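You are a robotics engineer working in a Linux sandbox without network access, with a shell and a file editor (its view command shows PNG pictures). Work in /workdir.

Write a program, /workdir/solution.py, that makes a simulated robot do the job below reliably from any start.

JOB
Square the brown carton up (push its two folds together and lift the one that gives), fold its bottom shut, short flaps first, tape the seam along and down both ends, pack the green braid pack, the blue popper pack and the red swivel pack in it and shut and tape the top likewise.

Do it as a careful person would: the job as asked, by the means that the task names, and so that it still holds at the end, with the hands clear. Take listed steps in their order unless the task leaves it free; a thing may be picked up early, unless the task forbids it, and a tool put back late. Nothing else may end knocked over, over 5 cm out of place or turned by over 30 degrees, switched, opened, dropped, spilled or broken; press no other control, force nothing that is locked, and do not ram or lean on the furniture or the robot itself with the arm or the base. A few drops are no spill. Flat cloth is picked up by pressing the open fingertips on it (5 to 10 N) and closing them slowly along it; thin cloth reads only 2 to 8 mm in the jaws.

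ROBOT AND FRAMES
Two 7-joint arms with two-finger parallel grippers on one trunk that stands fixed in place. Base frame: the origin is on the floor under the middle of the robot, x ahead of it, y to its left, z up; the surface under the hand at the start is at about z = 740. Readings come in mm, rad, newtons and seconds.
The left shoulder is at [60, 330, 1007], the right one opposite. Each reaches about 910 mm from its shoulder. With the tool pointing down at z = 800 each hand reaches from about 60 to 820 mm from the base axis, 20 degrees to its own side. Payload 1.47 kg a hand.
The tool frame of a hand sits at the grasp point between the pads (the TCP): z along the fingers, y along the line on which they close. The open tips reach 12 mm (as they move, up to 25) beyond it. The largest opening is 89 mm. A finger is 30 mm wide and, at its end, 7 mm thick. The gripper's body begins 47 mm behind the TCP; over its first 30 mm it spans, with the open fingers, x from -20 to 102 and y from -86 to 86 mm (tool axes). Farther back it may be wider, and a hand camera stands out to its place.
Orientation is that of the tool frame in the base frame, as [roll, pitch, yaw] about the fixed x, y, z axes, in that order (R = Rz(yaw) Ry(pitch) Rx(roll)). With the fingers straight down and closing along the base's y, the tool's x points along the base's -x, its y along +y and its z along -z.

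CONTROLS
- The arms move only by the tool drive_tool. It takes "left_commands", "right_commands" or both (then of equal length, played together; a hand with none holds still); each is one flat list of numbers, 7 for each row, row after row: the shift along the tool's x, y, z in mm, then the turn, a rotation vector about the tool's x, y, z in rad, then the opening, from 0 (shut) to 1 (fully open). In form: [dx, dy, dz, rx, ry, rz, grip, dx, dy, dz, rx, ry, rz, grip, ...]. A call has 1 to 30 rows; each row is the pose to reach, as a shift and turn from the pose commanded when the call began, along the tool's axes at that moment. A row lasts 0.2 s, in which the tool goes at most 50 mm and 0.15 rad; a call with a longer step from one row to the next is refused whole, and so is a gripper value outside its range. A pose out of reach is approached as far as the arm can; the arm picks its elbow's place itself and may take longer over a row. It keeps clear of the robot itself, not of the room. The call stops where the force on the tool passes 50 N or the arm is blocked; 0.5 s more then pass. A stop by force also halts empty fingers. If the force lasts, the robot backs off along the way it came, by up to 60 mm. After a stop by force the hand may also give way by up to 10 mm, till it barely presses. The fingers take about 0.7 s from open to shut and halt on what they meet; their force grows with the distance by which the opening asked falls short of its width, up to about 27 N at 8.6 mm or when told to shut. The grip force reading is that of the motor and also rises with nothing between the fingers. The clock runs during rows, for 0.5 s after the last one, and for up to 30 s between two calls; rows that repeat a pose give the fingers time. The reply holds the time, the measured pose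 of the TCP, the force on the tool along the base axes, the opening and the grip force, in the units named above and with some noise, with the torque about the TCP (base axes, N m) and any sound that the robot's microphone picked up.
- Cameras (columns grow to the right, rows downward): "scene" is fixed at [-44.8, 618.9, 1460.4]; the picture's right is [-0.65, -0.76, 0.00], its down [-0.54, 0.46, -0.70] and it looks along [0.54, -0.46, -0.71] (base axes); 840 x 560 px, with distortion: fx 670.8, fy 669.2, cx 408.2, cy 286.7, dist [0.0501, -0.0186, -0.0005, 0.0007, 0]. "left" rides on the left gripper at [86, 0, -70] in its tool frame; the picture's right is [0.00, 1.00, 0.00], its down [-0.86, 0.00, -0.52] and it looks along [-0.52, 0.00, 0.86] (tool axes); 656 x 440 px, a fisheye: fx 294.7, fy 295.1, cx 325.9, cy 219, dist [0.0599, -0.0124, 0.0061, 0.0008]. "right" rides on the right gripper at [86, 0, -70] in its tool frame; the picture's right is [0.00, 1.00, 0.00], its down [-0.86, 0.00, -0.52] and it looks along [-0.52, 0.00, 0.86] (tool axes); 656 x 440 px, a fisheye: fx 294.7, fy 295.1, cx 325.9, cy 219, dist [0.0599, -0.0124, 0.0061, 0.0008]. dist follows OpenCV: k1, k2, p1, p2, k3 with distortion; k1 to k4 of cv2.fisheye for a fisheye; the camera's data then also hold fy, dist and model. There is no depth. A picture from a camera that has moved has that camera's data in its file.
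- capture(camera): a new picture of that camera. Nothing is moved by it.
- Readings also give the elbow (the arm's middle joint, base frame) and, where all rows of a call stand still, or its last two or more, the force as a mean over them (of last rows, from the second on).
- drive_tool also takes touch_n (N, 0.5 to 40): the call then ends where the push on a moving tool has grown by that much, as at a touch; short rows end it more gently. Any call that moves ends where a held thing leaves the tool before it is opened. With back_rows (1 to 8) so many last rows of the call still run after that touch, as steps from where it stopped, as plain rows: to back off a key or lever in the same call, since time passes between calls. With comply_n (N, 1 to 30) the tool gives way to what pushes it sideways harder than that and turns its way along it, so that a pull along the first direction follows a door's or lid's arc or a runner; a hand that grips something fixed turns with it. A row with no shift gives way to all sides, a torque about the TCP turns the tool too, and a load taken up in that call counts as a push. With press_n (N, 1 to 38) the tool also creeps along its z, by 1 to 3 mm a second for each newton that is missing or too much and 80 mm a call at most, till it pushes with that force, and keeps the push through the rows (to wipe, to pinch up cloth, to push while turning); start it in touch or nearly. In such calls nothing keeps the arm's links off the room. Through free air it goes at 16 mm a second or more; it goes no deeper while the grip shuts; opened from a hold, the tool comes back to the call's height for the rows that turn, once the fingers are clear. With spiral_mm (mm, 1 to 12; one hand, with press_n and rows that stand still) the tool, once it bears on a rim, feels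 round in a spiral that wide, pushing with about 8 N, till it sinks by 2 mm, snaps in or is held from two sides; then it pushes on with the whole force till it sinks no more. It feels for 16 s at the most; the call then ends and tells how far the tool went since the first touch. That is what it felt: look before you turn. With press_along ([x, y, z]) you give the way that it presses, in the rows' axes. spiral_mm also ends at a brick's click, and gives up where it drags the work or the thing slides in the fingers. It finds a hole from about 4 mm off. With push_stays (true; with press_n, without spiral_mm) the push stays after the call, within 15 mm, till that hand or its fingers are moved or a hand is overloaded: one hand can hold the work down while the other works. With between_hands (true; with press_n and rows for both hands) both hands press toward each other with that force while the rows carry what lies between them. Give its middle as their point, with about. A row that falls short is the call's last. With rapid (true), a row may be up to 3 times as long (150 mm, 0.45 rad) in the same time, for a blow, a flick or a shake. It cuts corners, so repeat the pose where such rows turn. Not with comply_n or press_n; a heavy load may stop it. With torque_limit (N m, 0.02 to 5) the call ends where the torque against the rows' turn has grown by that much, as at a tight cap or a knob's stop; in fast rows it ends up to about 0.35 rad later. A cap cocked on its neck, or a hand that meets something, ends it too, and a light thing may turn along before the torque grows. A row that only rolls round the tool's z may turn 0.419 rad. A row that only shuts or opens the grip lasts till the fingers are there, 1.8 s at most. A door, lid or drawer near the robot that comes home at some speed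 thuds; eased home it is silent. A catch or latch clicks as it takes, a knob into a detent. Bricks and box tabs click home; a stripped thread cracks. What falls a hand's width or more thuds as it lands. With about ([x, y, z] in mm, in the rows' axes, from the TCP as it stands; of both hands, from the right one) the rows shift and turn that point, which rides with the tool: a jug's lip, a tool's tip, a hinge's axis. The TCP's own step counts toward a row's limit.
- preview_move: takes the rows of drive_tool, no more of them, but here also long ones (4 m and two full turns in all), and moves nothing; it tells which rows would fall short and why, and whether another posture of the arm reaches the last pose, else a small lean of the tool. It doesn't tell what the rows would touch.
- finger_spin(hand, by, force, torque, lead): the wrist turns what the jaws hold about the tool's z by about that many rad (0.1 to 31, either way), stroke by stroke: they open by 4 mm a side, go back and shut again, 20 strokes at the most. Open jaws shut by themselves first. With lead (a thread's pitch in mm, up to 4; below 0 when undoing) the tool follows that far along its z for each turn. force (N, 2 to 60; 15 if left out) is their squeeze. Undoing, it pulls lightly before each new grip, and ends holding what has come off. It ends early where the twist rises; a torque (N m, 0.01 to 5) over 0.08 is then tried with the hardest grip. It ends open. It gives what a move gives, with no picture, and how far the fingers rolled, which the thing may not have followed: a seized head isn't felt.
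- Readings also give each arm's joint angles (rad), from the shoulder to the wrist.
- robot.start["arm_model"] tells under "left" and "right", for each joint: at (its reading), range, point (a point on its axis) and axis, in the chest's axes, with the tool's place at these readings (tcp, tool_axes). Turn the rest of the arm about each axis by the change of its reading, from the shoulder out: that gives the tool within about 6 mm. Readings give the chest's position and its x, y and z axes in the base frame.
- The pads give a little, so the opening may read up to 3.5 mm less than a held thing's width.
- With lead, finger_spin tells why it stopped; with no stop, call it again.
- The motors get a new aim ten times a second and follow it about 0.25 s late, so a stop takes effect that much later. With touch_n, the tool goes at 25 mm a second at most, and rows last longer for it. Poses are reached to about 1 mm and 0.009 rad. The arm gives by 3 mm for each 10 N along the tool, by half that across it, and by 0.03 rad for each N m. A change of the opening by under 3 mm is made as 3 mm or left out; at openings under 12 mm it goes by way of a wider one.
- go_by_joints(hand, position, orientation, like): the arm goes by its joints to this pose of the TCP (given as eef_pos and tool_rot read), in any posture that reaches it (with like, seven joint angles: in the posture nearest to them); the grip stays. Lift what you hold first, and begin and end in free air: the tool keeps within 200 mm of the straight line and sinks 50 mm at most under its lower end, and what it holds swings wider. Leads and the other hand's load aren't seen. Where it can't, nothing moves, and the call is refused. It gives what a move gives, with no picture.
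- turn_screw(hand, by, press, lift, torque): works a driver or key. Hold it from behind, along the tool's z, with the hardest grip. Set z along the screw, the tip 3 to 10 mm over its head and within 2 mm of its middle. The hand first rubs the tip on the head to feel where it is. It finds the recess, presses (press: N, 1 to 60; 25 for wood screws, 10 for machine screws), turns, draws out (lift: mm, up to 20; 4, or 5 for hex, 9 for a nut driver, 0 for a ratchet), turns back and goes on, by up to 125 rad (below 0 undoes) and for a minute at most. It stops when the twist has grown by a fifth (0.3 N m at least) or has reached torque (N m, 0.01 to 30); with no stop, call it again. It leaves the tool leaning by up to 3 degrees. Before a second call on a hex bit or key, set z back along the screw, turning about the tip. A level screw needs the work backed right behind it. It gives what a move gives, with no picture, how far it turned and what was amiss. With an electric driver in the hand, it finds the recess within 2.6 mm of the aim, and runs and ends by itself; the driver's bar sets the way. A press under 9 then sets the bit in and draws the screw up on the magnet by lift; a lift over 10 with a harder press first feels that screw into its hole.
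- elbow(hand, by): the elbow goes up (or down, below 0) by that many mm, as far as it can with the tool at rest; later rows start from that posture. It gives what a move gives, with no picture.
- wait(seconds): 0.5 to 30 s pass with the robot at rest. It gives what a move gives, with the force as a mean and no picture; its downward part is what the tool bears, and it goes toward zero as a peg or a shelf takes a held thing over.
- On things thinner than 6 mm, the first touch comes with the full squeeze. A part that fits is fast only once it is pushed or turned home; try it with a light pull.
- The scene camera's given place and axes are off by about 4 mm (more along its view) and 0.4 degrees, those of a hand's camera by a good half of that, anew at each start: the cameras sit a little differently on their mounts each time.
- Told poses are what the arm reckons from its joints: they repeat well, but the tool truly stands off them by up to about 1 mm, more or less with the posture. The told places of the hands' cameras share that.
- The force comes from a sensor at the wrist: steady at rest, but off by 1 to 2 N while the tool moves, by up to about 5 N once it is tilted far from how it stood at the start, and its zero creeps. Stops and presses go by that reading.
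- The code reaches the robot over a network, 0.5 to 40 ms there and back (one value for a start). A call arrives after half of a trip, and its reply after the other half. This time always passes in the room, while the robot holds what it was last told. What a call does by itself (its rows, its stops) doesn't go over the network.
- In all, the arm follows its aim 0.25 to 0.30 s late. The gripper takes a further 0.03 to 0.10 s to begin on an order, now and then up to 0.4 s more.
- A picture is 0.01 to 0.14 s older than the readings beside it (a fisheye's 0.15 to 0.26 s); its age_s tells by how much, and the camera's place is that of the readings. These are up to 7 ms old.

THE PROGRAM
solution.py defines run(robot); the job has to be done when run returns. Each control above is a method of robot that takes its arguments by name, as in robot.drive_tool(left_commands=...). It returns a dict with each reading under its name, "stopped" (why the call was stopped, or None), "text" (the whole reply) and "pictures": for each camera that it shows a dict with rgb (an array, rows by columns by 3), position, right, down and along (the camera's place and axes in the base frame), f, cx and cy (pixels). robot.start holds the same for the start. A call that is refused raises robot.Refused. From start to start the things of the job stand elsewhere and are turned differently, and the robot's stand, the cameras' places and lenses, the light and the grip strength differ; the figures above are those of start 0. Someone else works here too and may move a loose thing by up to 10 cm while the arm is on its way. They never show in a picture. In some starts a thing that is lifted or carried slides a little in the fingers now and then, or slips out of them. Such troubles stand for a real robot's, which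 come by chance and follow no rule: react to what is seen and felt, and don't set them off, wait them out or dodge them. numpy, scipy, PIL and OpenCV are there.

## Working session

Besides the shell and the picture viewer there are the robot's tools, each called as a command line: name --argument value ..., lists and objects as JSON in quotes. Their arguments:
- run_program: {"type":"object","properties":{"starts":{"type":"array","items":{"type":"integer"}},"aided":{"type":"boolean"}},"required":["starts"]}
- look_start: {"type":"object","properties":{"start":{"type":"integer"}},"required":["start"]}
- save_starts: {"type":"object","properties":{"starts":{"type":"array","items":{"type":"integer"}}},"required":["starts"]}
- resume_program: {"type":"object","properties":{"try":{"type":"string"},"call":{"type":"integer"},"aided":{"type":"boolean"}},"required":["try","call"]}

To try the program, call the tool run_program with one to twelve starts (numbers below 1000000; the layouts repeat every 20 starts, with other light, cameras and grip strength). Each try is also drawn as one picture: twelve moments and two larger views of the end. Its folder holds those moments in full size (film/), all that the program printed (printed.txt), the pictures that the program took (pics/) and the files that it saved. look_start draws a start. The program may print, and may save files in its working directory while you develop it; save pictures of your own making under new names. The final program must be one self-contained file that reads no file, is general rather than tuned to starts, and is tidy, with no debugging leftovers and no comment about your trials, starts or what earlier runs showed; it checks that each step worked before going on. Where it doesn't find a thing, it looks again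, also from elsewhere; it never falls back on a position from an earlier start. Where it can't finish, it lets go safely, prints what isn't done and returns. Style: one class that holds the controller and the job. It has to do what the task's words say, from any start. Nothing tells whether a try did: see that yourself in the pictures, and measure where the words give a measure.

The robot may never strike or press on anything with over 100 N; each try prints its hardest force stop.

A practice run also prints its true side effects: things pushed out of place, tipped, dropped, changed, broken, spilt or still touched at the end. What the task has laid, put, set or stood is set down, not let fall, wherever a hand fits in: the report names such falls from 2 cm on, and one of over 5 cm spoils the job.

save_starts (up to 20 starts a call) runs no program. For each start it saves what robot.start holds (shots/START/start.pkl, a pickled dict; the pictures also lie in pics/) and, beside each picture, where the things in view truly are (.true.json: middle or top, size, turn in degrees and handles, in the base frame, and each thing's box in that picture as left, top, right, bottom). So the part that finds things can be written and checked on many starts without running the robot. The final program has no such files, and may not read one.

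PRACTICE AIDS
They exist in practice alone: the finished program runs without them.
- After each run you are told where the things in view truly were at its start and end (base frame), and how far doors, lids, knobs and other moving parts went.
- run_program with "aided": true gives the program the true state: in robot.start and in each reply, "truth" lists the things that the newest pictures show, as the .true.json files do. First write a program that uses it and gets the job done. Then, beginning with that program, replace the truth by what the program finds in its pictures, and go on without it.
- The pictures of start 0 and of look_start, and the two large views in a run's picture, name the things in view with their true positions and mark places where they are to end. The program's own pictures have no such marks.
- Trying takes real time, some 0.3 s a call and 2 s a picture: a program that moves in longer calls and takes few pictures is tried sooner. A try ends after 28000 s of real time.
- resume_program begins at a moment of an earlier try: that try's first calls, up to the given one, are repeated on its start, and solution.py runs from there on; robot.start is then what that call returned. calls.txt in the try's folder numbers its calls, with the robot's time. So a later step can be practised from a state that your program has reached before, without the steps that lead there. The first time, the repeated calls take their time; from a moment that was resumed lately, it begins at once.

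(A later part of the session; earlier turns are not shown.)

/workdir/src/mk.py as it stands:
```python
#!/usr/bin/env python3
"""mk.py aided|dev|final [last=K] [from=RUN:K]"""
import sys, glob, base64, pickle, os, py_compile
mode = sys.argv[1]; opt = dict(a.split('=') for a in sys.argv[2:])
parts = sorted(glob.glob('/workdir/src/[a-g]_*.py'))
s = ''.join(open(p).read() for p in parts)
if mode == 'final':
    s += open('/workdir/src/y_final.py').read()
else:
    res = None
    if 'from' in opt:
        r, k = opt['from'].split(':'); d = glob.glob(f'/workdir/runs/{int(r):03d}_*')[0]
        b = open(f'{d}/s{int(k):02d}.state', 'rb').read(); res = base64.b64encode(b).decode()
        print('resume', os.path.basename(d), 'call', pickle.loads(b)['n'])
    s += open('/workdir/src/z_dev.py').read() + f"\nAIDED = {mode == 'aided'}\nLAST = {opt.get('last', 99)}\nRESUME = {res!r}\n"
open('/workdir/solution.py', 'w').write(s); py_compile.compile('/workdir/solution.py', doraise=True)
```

```bash
cd /workdir/dev; ./lg | grep -v preview | cut -c1-200 | head -120
```

```text
== 10 packing the red pack call 370
371 578s dr pack/set_grip:211 R[353, -80, 1092] f[-0.1, 3.7, -2.0] o72 <w90 0,0,1,2 [534, 110, 792] -2/90> 
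373 581s dr travel/travel:255 R[544, -327, 917] f[0.0, 0.6, 0.3] o72  
375 583s dr pack/grasp:302 R[543, -327, 822] f[0.0, 0.4, 0.1] o72  
   MOVED red [-85.  34.] 2
377 585s dr pack/grasp:305 R[544, -327, 918] f[0.1, 0.2, 0.4] o72  
381 587s dr travel/travel:255 R[458, -294, 917] f[0.0, 0.5, 0.2] o72  
   swung right 2 [80, -29, -69, 134, -32, 61, -26]
383 588s dr pack/grasp:302 R[458, -294, 823] f[-0.2, 0.9, 0.1] o72  
385 589s dr pack/grasp:309 R[458, -294, 818] f[0.1, 0.4, 0.4] o72  
386 591s dr pack/grasp:310 R[457, -293, 788] f[0.0, 0.4, 0.4] o72  
387 592s dr grasp/set_grip:211 R[458, -294, 787] f[0.4, 0.3, 0.4] o47  
388 594s dr _run_module_/pack:811 R[457, -295, 807] f[0.0, 0.4, -1.0] o47  
389 597s dr _run_module_/pack:812 R[458, -293, 1007] f[0.0, 0.5, -0.8] o47  
391 601s dr travel/travel:255 R[449, 153, 1002] f[0.0, 0.4, -0.9] o47  
   box [448. 113.] -2.0 
394 602s dr _run_module_/pack:815 R[449, 153, 988] f[-0.5, 0.2, -0.9] o47  
395 609s dr _run_module_/pack:816 R[448, 153, 839] f[-0.1, 0.4, -0.7] o47  
396 613s dr _run_module_/pack:816 R[449, 170, 784] f[0.1, 0.3, -0.8] o47  
397 614s dr pack/push:221 R[450, 170, 780] f[0.2, 0.6, 0.4] o47  stopped in row 3 (right hand): touch
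398 615s dr pack/push:228 R[450, 170, 780] f[0.1, 0.6, 0.4] o47  
399 616s dr pack/push:228 R[450, 170, 780] f[-0.5, -0.2, 2.8] o47  
400 617s dr pack/push:228 R[450, 170, 780] f[-0.5, -0.1, 3.0] o47  
401 618s dr pack/push:228 R[450, 170, 780] f[0.2, 0.5, 0.9] o47  
402 619s dr pack/set_grip:211 R[449, 170, 780] f[0.0, 0.2, 0.4] o54  
403 620s dr _run_module_/pack:822 R[449, 170, 806] f[-0.1, 0.5, 0.1] o54  
404 624s dr _run_module_/pack:823 R[449, 170, 989] f[0.3, 0.4, 0.0] o54  
406 625s dr travel/travel:255 L[364, 306, 1092] f[-0.3, 0.1, 0.9] o49  
408 630s dr travel/travel:255 R[356, -76, 1093] f[-0.3, 3.5, -1.8] o54  
   box [448. 113.] -2.0 
== 11 folding the top call 410
411 631s dr fold_short_f/set_grip:211 L[364, 306, 1092] f[-0.3, 0.0, 0.9] o0 R[357, -76, 1093] f[-0.3, 3.8, -1.9] o0  
413 636s dr travel/travel:255 L[453, 278, 1003] f[-0.2, -0.2, 0.8] o0  
415 640s dr travel/travel:255 R[442, -53, 1004] f[0.3, 1.2, 0.2] o0  
   box [448. 113.] -2.0 
418 642s dr fold/fold_short_f:609 L[454, 268, 932] f[-0.2, 0.5, 0.9] o0 R[442, -43, 934] f[0.1, 0.9, 0.3] o0  
419 648s dr fold/fold_short_f:610 L[451, 182, 841] f[0.8, -1.4, 4.6] o0 R[446, 43, 842] f[1.7, 3.8, 2.8] o0 <w90 121,123,1,2 [534, 110, 792] -1/90> 
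420 653s wa fold/fold_short_f:611 L[451, 183, 841] f[1.1, -1.3, 4.0] o0 R[446, 43, 842] f[1.6, 3.3, 2.5] o0  
421 657s dr fold/fold_short_f:612 L[451, 198, 909] f[-0.4, 0.4, 1.0] o0 R[444, 27, 908] f[0.0, 1.0, 0.2] o0 <w90 71,72,1,2 [534, 110, 792] -1/90> 
422 658s dr fold/fold_short_f:613 L[452, 254, 1013] f[-0.2, 0.4, 0.8] o0 R[442, -28, 1013] f[0.0, 0.8, 0.0] o0  
424 663s dr travel/travel:255 L[364, 306, 1092] f[-0.5, 0.3, 0.9] o0  
426 669s dr travel/travel:255 R[358, -77, 1092] f[-0.3, 3.6, -1.9] o0  
   box [448. 112.] -1.0 
429 670s dr fold_long_fl/set_grip:211 L[364, 306, 1092] f[-0.7, 0.3, 0.9] o0 R[358, -77, 1092] f[-0.3, 3.6, -1.8] o89  
431 673s dr travel/travel:255 R[416, 113, 988] f[-1.1, 1.3, -0.5] o89  
437 679s dr travel/travel:255 L[578, 254, 1013] f[-0.4, 0.4, 1.4] o0  
   swung left 4 [107, -41, -94, 103, -6, 67, 11]
   box [448. 112.] -1.0 
440 681s dr fold/fold_long_fl:639 R[416, 112, 888] f[-0.9, 1.5, 0.2] o89  
441 683s dr fold/fold_long_fl:640 R[416, 112, 855] f[0.8, 2.6, 3.2] o89 <w90 92,92,1,2 [534, 110, 792] -1/90> 
442 685s dr fold/fold_long_fl:641 L[564, 209, 943] f[-0.6, 0.5, 1.5] o0 <w90 93,93,1,2 [534, 110, 792] -1/90> 
443 690s dr fold/fold_long_fl:642 L[483, 211, 868] f[-2.2, 0.2, 6.2] o0 <w90 93,93,1,89 [534, 111, 792] -1/90> 
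444 694s wa fold/fold_long_fl:643 L[483, 211, 868] f[-2.0, 0.1, 5.7] o0 R[415, 113, 854] f[-1.3, 1.7, 3.1] o89  
445 698s dr fold/fold_long_fl:644 L[483, 211, 867] f[-2.0, 0.1, 5.4] o0 R[415, 113, 987] f[-0.9, 1.4, -0.2] o89 <w90 90,90,1,90 [534, 111, 792] -1/90> 
446 702s dr fold/fold_long_fl:645 L[517, 255, 999] f[-0.5, 0.5, 1.0] o0 <w90 87,87,1,51 [534, 111, 792] -1/90> 
447 703s dr fold_long_fl/set_grip:211 R[415, 113, 987] f[-0.9, 1.4, -0.2] o0  
449 705s dr travel/travel:255 L[522, 186, 1002] f[-0.4, 0.5, 1.2] o0  
451 707s dr travel/travel:255 R[318, 49, 1013] f[0.6, 1.6, -1.2] o0  
   box [448. 113.] -1.0 
454 709s dr fold/fold_long_fl:653 L[521, 136, 931] f[-0.8, 0.4, 1.0] o0  
455 712s dr fold/fold_long_fl:654 L[484, 137, 867] f[-1.4, 0.4, 7.0] o0 <w90 90,90,1,90 [534, 111, 792] -1/90> 
456 714s dr fold/fold_long_fl:655 L[484, 137, 867] f[-1.5, 0.0, 6.8] o0 R[334, 100, 943] f[0.7, 1.5, -1.0] o0  
457 719s dr fold/fold_long_fl:656 L[484, 137, 867] f[-1.2, 0.0, 6.8] o0 R[415, 99, 869] f[1.7, 1.7, 3.6] o0 <w90 90,90,88,90 [534, 111, 792] -1/90> 
458 728s wa fold/fold_long_fl:657 L[484, 137, 867] f[-1.2, 0.1, 6.8] o0 R[415, 99, 869] f[2.0, 2.6, 3.1] o0  
459 731s dr fold/fold_long_fl:658 L[516, 136, 928] f[-0.7, 0.1, 0.8] o0 R[380, 99, 929] f[0.4, 1.8, -0.7] o0 <w90 87,88,52,52 [534, 111, 792] -1/90> 
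460 732s dr fold/fold_long_fl:659 L[522, 186, 1002] f[-0.8, 0.2, 0.6] o0 R[374, 39, 1002] f[0.3, 2.0, -0.8] o0  
466 738s dr travel/travel:255 L[361, 304, 1061] f[-0.6, 0.2, 0.7] o0  
   swung left 4 [93, 47, -147, 149, 70, 120, -129]
468 740s dr travel/travel:255 R[357, -77, 1062] f[-0.4, 3.6, -2.5] o0  
   box [448. 113.] -1.0 
== 12 turning it for the tape again call 470
471 742s dr carry/set_grip:211 L[361, 304, 1061] f[-0.8, 0.1, 0.6] o49 R[357, -77, 1062] f[-0.4, 3.8, -2.1] o49  
473 746s dr travel/travel:255 L[448, 330, 984] f[-0.8, 0.2, 0.4] o49  
479 752s dr travel/travel:255 R[440, -105, 984] f[-0.7, 2.8, -1.2] o49  
   swung right 4 [26, -24, 1, 151, 54, 26, 66]
   box [448. 113.] -1.0 
482 754s dr _run_module_/carry:560 L[449, 283, 819] f[-0.6, 0.4, 0.9] o49 R[445, -57, 819] f[0.2, 1.7, -0.6] o49  
483 755s dr _run_module_/carry:562 L[450, 261, 819] f[-0.1, 4.4, 0.9] o49 R[446, -36, 819] f[-0.2, -3.5, 0.4] o49 <w90 87,88,51,52 [534, 111, 792] -1/90> 
484 756s dr _run_module_/carry:566 L[449, 261, 819] f[-0.1, 9.4, -0.7] o49 R[446, -36, 819] f[-1.0, -7.4, 1.6] o49  
485 757s dr _run_module_/carry:569 L[449, 260, 827] f[-0.7, 9.7, -1.1] o49 R[446, -36, 824] f[0.1, -7.7, -2.5] o49 <w90 87,88,51,52 [533, 111, 799] -1/90> 
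486 760s dr _run_module_/carry:570 L[514, 240, 828] f[3.6, 8.0, -0.7] o49 R[368, -19, 822] f[-4.9, -5.3, -2.7] o49 <w90 87,88,51,52 [516, 68, 797] -30/89> 
487 761s dr _run_module_/carry:571 L[515, 240, 826] f[3.8, 8.1, -1.0] o49 R[368, -19, 821] f[-4.8, -5.4, -2.5] o49 <w90 87,88,51,52 [516, 68, 795] -30/89> 
488 762s dr _run_module_/carry:572 L[515, 241, 820] f[4.0, 10.8, 0.2] o49 R[369, -18, 818] f[-5.9, -5.4, 5.3] o50 <w90 87,88,51,52 [516, 69, 792] -30/90> 
489 764s dr _run_module_/carry:573 L[518, 244, 818] f[-0.7, 0.2, 1.0] o49 R[366, -24, 817] f[-0.5, 2.6, -0.9] o49 <w90 87,88,51,52 [516, 68, 792] -30/90> 
490 765s dr _run_module_/carry:574 L[527, 260, 819] f[-0.6, 0.3, 0.9] o49 R[356, -40, 819] f[-0.6, 2.5, -1.1] o49  
491 766s dr _run_module_/carry:576 L[550, 299, 985] f[-0.7, 0.4, 0.9] o49 R[333, -79, 984] f[-0.7, 2.3, -1.4] o49  
493 771s dr travel/travel:255 L[458, 320, 1060] f[-1.0, 0.2, 1.3] o49  
500 778s dr travel/travel:255 R[352, -80, 1059] f[-0.7, 3.8, -2.0] o49  
   swung right 5 [63, -36, -48, 147, -126, -26, 83]
   box [441. 111.] -30.0 
== 13 taping the top call 502
503 780s dr take_gun/set_grip:211 L[459, 320, 1060] f[-1.0, 0.1, 1.1] o53  
508 784s dr travel/travel:255 L[414, 425, 902] f[-0.8, 0.1, 0.7] o53  
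   swung left 3 [117, 53, -122, 168, 100, 38, -78]
   COST 1.3 left [117, 53, -122, 168, 100, 38, -78]
510 785s dr take_gun/grasp:302 L[410, 425, 807] f[-0.7, 0.0, 0.8] o53  
512 786s dr take_gun/grasp:309 L[410, 425, 802] f[-1.0, 0.3, 0.7] o53  
513 788s dr take_gun/grasp:310 L[410, 425, 773] f[-1.0, 0.0, 0.9] o53  
514 789s dr grasp/set_grip:211 L[410, 425, 773] f[-0.2, 0.2, 0.7] o22  
515 790s dr tape/take_gun:689 L[410, 424, 802] f[-0.9, 0.4, -3.7] o22  
516 793s dr tape/take_gun:690 L[409, 424, 1032] f[-1.1, 0.4, -3.5] o22  
   gun err [-0.7  0.1 -1.1] [array([-94.5, -16.1,   1. ])]
524 801s dr travel/travel:255 L[580, 358, 1152] f[-0.9, 0.4, -3.1] o22  
   swung left 5 [109, 5, -136, 107, 61, 79, 125]
   gun err [-0.   0.4 -1.4] [array([-93.1, -17. ,   0.8])]
526 802s dr tack/set_grip:211 R[352, -80, 1059] f[-0.5, 3.8, -2.1] o64  
532 808s dr travel/travel:255 R[405, 49, 999] f[-0.5, 2.1, -0.9] o64  
   swung right 4 [55, -10, -9, 134, 11, 27, 158]
   box [441. 111.] -30.0 
534 810s dr tack/hold_down:722 R[405, 49, 934] f[-0.7, 2.2, -0.7] o64  
535 812s dr tack/hold_down:723 R[406, 50, 878] f[-0.2, 3.5, 6.6] o65 <w90 89,89,80,80 [516, 68, 792] -30/90> 
536 815s dr tack/hold_down:724 R[406, 50, 868] f[-3.0, 0.4, 14.8] o66 <w90 90,90,90,90 [516, 68, 792] -30/90> 
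538 817s dr travel/travel:255 L[500, 220, 1123] f[-1.0, -0.1, -3.0] o22 R[407, 50, 868] f[-2.5, -0.2, 14.6] o66  
539 818s dr tape/tack:746 L[482, 190, 1047] f[-1.1, 0.2, -3.0] o22 R[406, 50, 868] f[-2.9, -0.3, 14.8] o66  
540 821s dr tack/push:221 L[482, 189, 1033] f[-1.3, 0.1, -1.7] o22 R[406, 50, 868] f[-2.8, -0.1, 14.8] o66  heard: rip | stopped in row 8 (left hand): touch
541 822s dr tack/push:228 L[483, 191, 1032] f[-0.8, 0.8, 3.9] o22 R[406, 50, 868] f[-2.6, -0.1, 14.6] o66  
542 826s dr tape/tack:749 L[529, 272, 1031] f[-1.4, -0.6, 1.7] o22 R[406, 50, 868] f[-3.0, -0.4, 14.9] o66  heard: rip, rip
543 827s dr tape/tack:750 L[530, 272, 1045] f[-1.0, 0.3, -3.3] o22 R[407, 50, 868] f[-2.5, 0.1, 14.5] o66  
544 830s dr tape/tack:751 L[580, 358, 1153] f[-1.0, -0.1, -3.0] o22 R[407, 50, 868] f[-2.7, -0.3, 14.6] o66  heard: snap
545 831s dr tack/let_up:729 R[405, 48, 875] f[-0.6, 2.0, -0.9] o63  stopped in row 5 (right hand): the held thing left the tool; the commanded pose is now the measured one
```

```bash
cd /workdir/dev; ./lg | grep -v preview | cut -c1-200 | grep "lay_strip"; ls ../runs/032_start17/*.pkl | tail -2; python3 vw.py 2 32:7 8 $(ls ../runs/032_start17/p*.pkl | tail -2 | sed 's/.*\/p0*\([0-9]*\)_.*/\1/')
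```

```text
555 841s dr lay_strip/set_grip:211 R[351, -79, 1007] f[-0.4, 3.8, -2.2] o63  
563 850s dr lay_strip/hold_down:722 R[465, 28, 934] f[1.7, -0.2, 0.3] o63  
564 853s dr lay_strip/hold_down:723 R[464, 28, 873] f[1.6, -0.2, 0.0] o63  
565 855s dr lay_strip/hold_down:724 R[465, 29, 869] f[-2.9, -3.5, 19.2] o65  
571 860s dr tape/lay_strip:766 L[343, -56, 1097] f[-0.9, 0.4, -2.8] o22 R[465, 29, 869] f[-2.5, -3.0, 18.9] o65  
572 862s dr tape/lay_strip:767 L[350, -43, 987] f[-0.9, 0.1, -3.1] o22 R[465, 29, 869] f[-2.8, -3.3, 19.2] o65  
573 864s dr lay_strip/push:221 L[356, -32, 988] f[-1.1, 0.0, -3.1] o22 R[465, 29, 869] f[-2.6, -3.3, 19.1] o65  stopped in row 8 (left hand): touch
574 865s dr lay_strip/push:228 L[358, -29, 988] f[-2.6, -3.2, -3.5] o22 R[465, 29, 869] f[-2.7, -3.3, 19.1] o65  
575 866s dr lay_strip/push:228 L[359, -27, 989] f[-3.0, -4.1, -3.4] o22 R[466, 30, 869] f[-1.8, -2.4, 18.8] o65 <w90 90,90,90,90 [517, 68, 792] -30/90> heard: rip
576 871s dr tape/lay_strip:772 L[377, 6, 1051] f[-1.2, -0.1, 3.7] o22 R[466, 30, 869] f[-1.2, -2.4, 19.6] o65 <w90 90,90,90,90 [517, 69, 792] -30/90> heard: rip, rip, rip
577 876s dr tape/lay_strip:776 L[433, 102, 1051] f[-1.4, -0.6, 3.9] o22 R[466, 30, 869] f[-1.5, -2.3, 19.9] o65  heard: rip, rip
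578 882s dr tape/lay_strip:776 L[495, 212, 1033] f[-1.1, -0.8, 1.9] o22 R[466, 30, 869] f[-1.5, -2.3, 20.0] o65  heard: rip, rip, rip, rip
579 888s dr tape/lay_strip:776 L[556, 317, 996] f[-1.0, -0.4, 1.5] o22 R[466, 30, 869] f[-1.4, -2.3, 19.9] o65  heard: rip, rip, rip
580 890s dr tape/lay_strip:776 L[574, 347, 979] f[-1.1, -0.3, 2.6] o22 R[466, 30, 869] f[-1.3, -2.1, 19.8] o65  heard: rip
581 893s dr tape/lay_strip:777 L[588, 371, 962] f[-0.5, -0.2, -2.8] o22 R[466, 30, 869] f[-1.4, -2.1, 20.0] o65  
582 895s dr lay_strip/push:221 L[583, 362, 961] f[0.0, 1.1, -2.8] o22 R[466, 30, 869] f[-1.6, -2.5, 20.1] o65  stopped in row 6 (left hand): touch
583 896s dr lay_strip/push:228 L[581, 361, 963] f[2.2, 4.4, -2.8] o22 R[466, 30, 869] f[-1.6, -2.4, 20.1] o65  heard: rip
584 898s dr tape/lay_strip:781 L[581, 359, 920] f[0.9, 3.2, -2.0] o22 R[466, 29, 869] f[-2.3, -4.0, 20.5] o66 <w90 90,90,90,90 [516, 68, 792] -30/90> heard: rip
585 900s dr tape/lay_strip:782 L[592, 378, 918] f[-0.4, 0.1, -2.8] o22 R[466, 29, 869] f[-2.3, -3.9, 20.5] o66  
586 904s dr tape/lay_strip:783 L[592, 378, 1114] f[-0.4, 0.2, -3.2] o22 R[466, 29, 869] f[-2.0, -3.6, 19.9] o66  heard: snap
587 905s dr lay_strip/let_up:729 R[465, 28, 878] f[1.5, -0.1, -0.2] o63  stopped in row 5 (right hand): the held thing left the tool; the commanded pose is now the measured one
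588 906s dr lay_strip/let_up:729 R[464, 29, 894] f[1.5, -0.2, -0.3] o63  
589 908s dr lay_strip/let_up:730 R[464, 29, 1003] f[1.4, -0.2, -0.4] o63  
../runs/032_start17/p034_left_find_box.pkl
../runs/032_start17/p035_right_find_box.pkl
```

View /workdir/tmp/a.png

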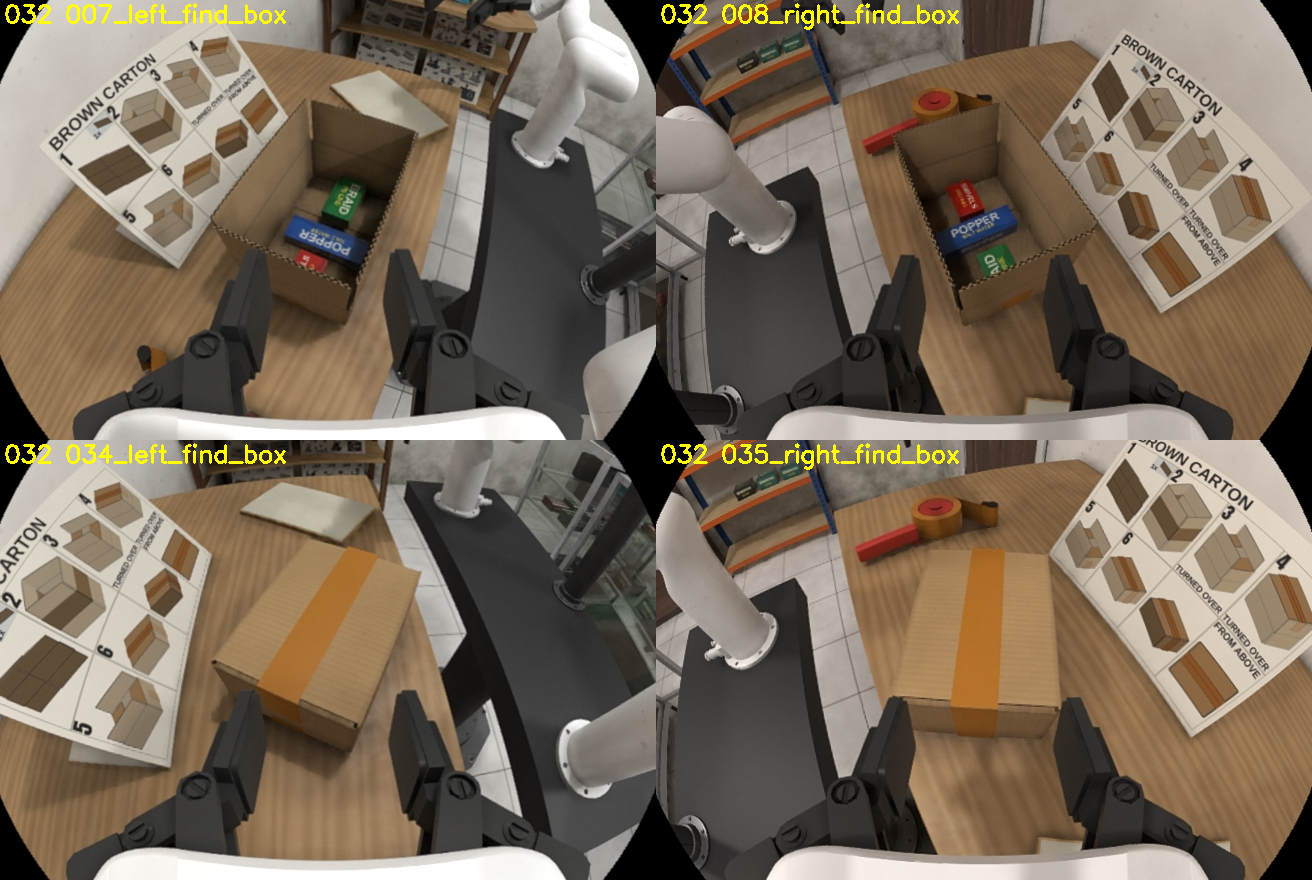

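```bash
cd /workdir/src; ./mk.py aided
```

```text
(no output)
```

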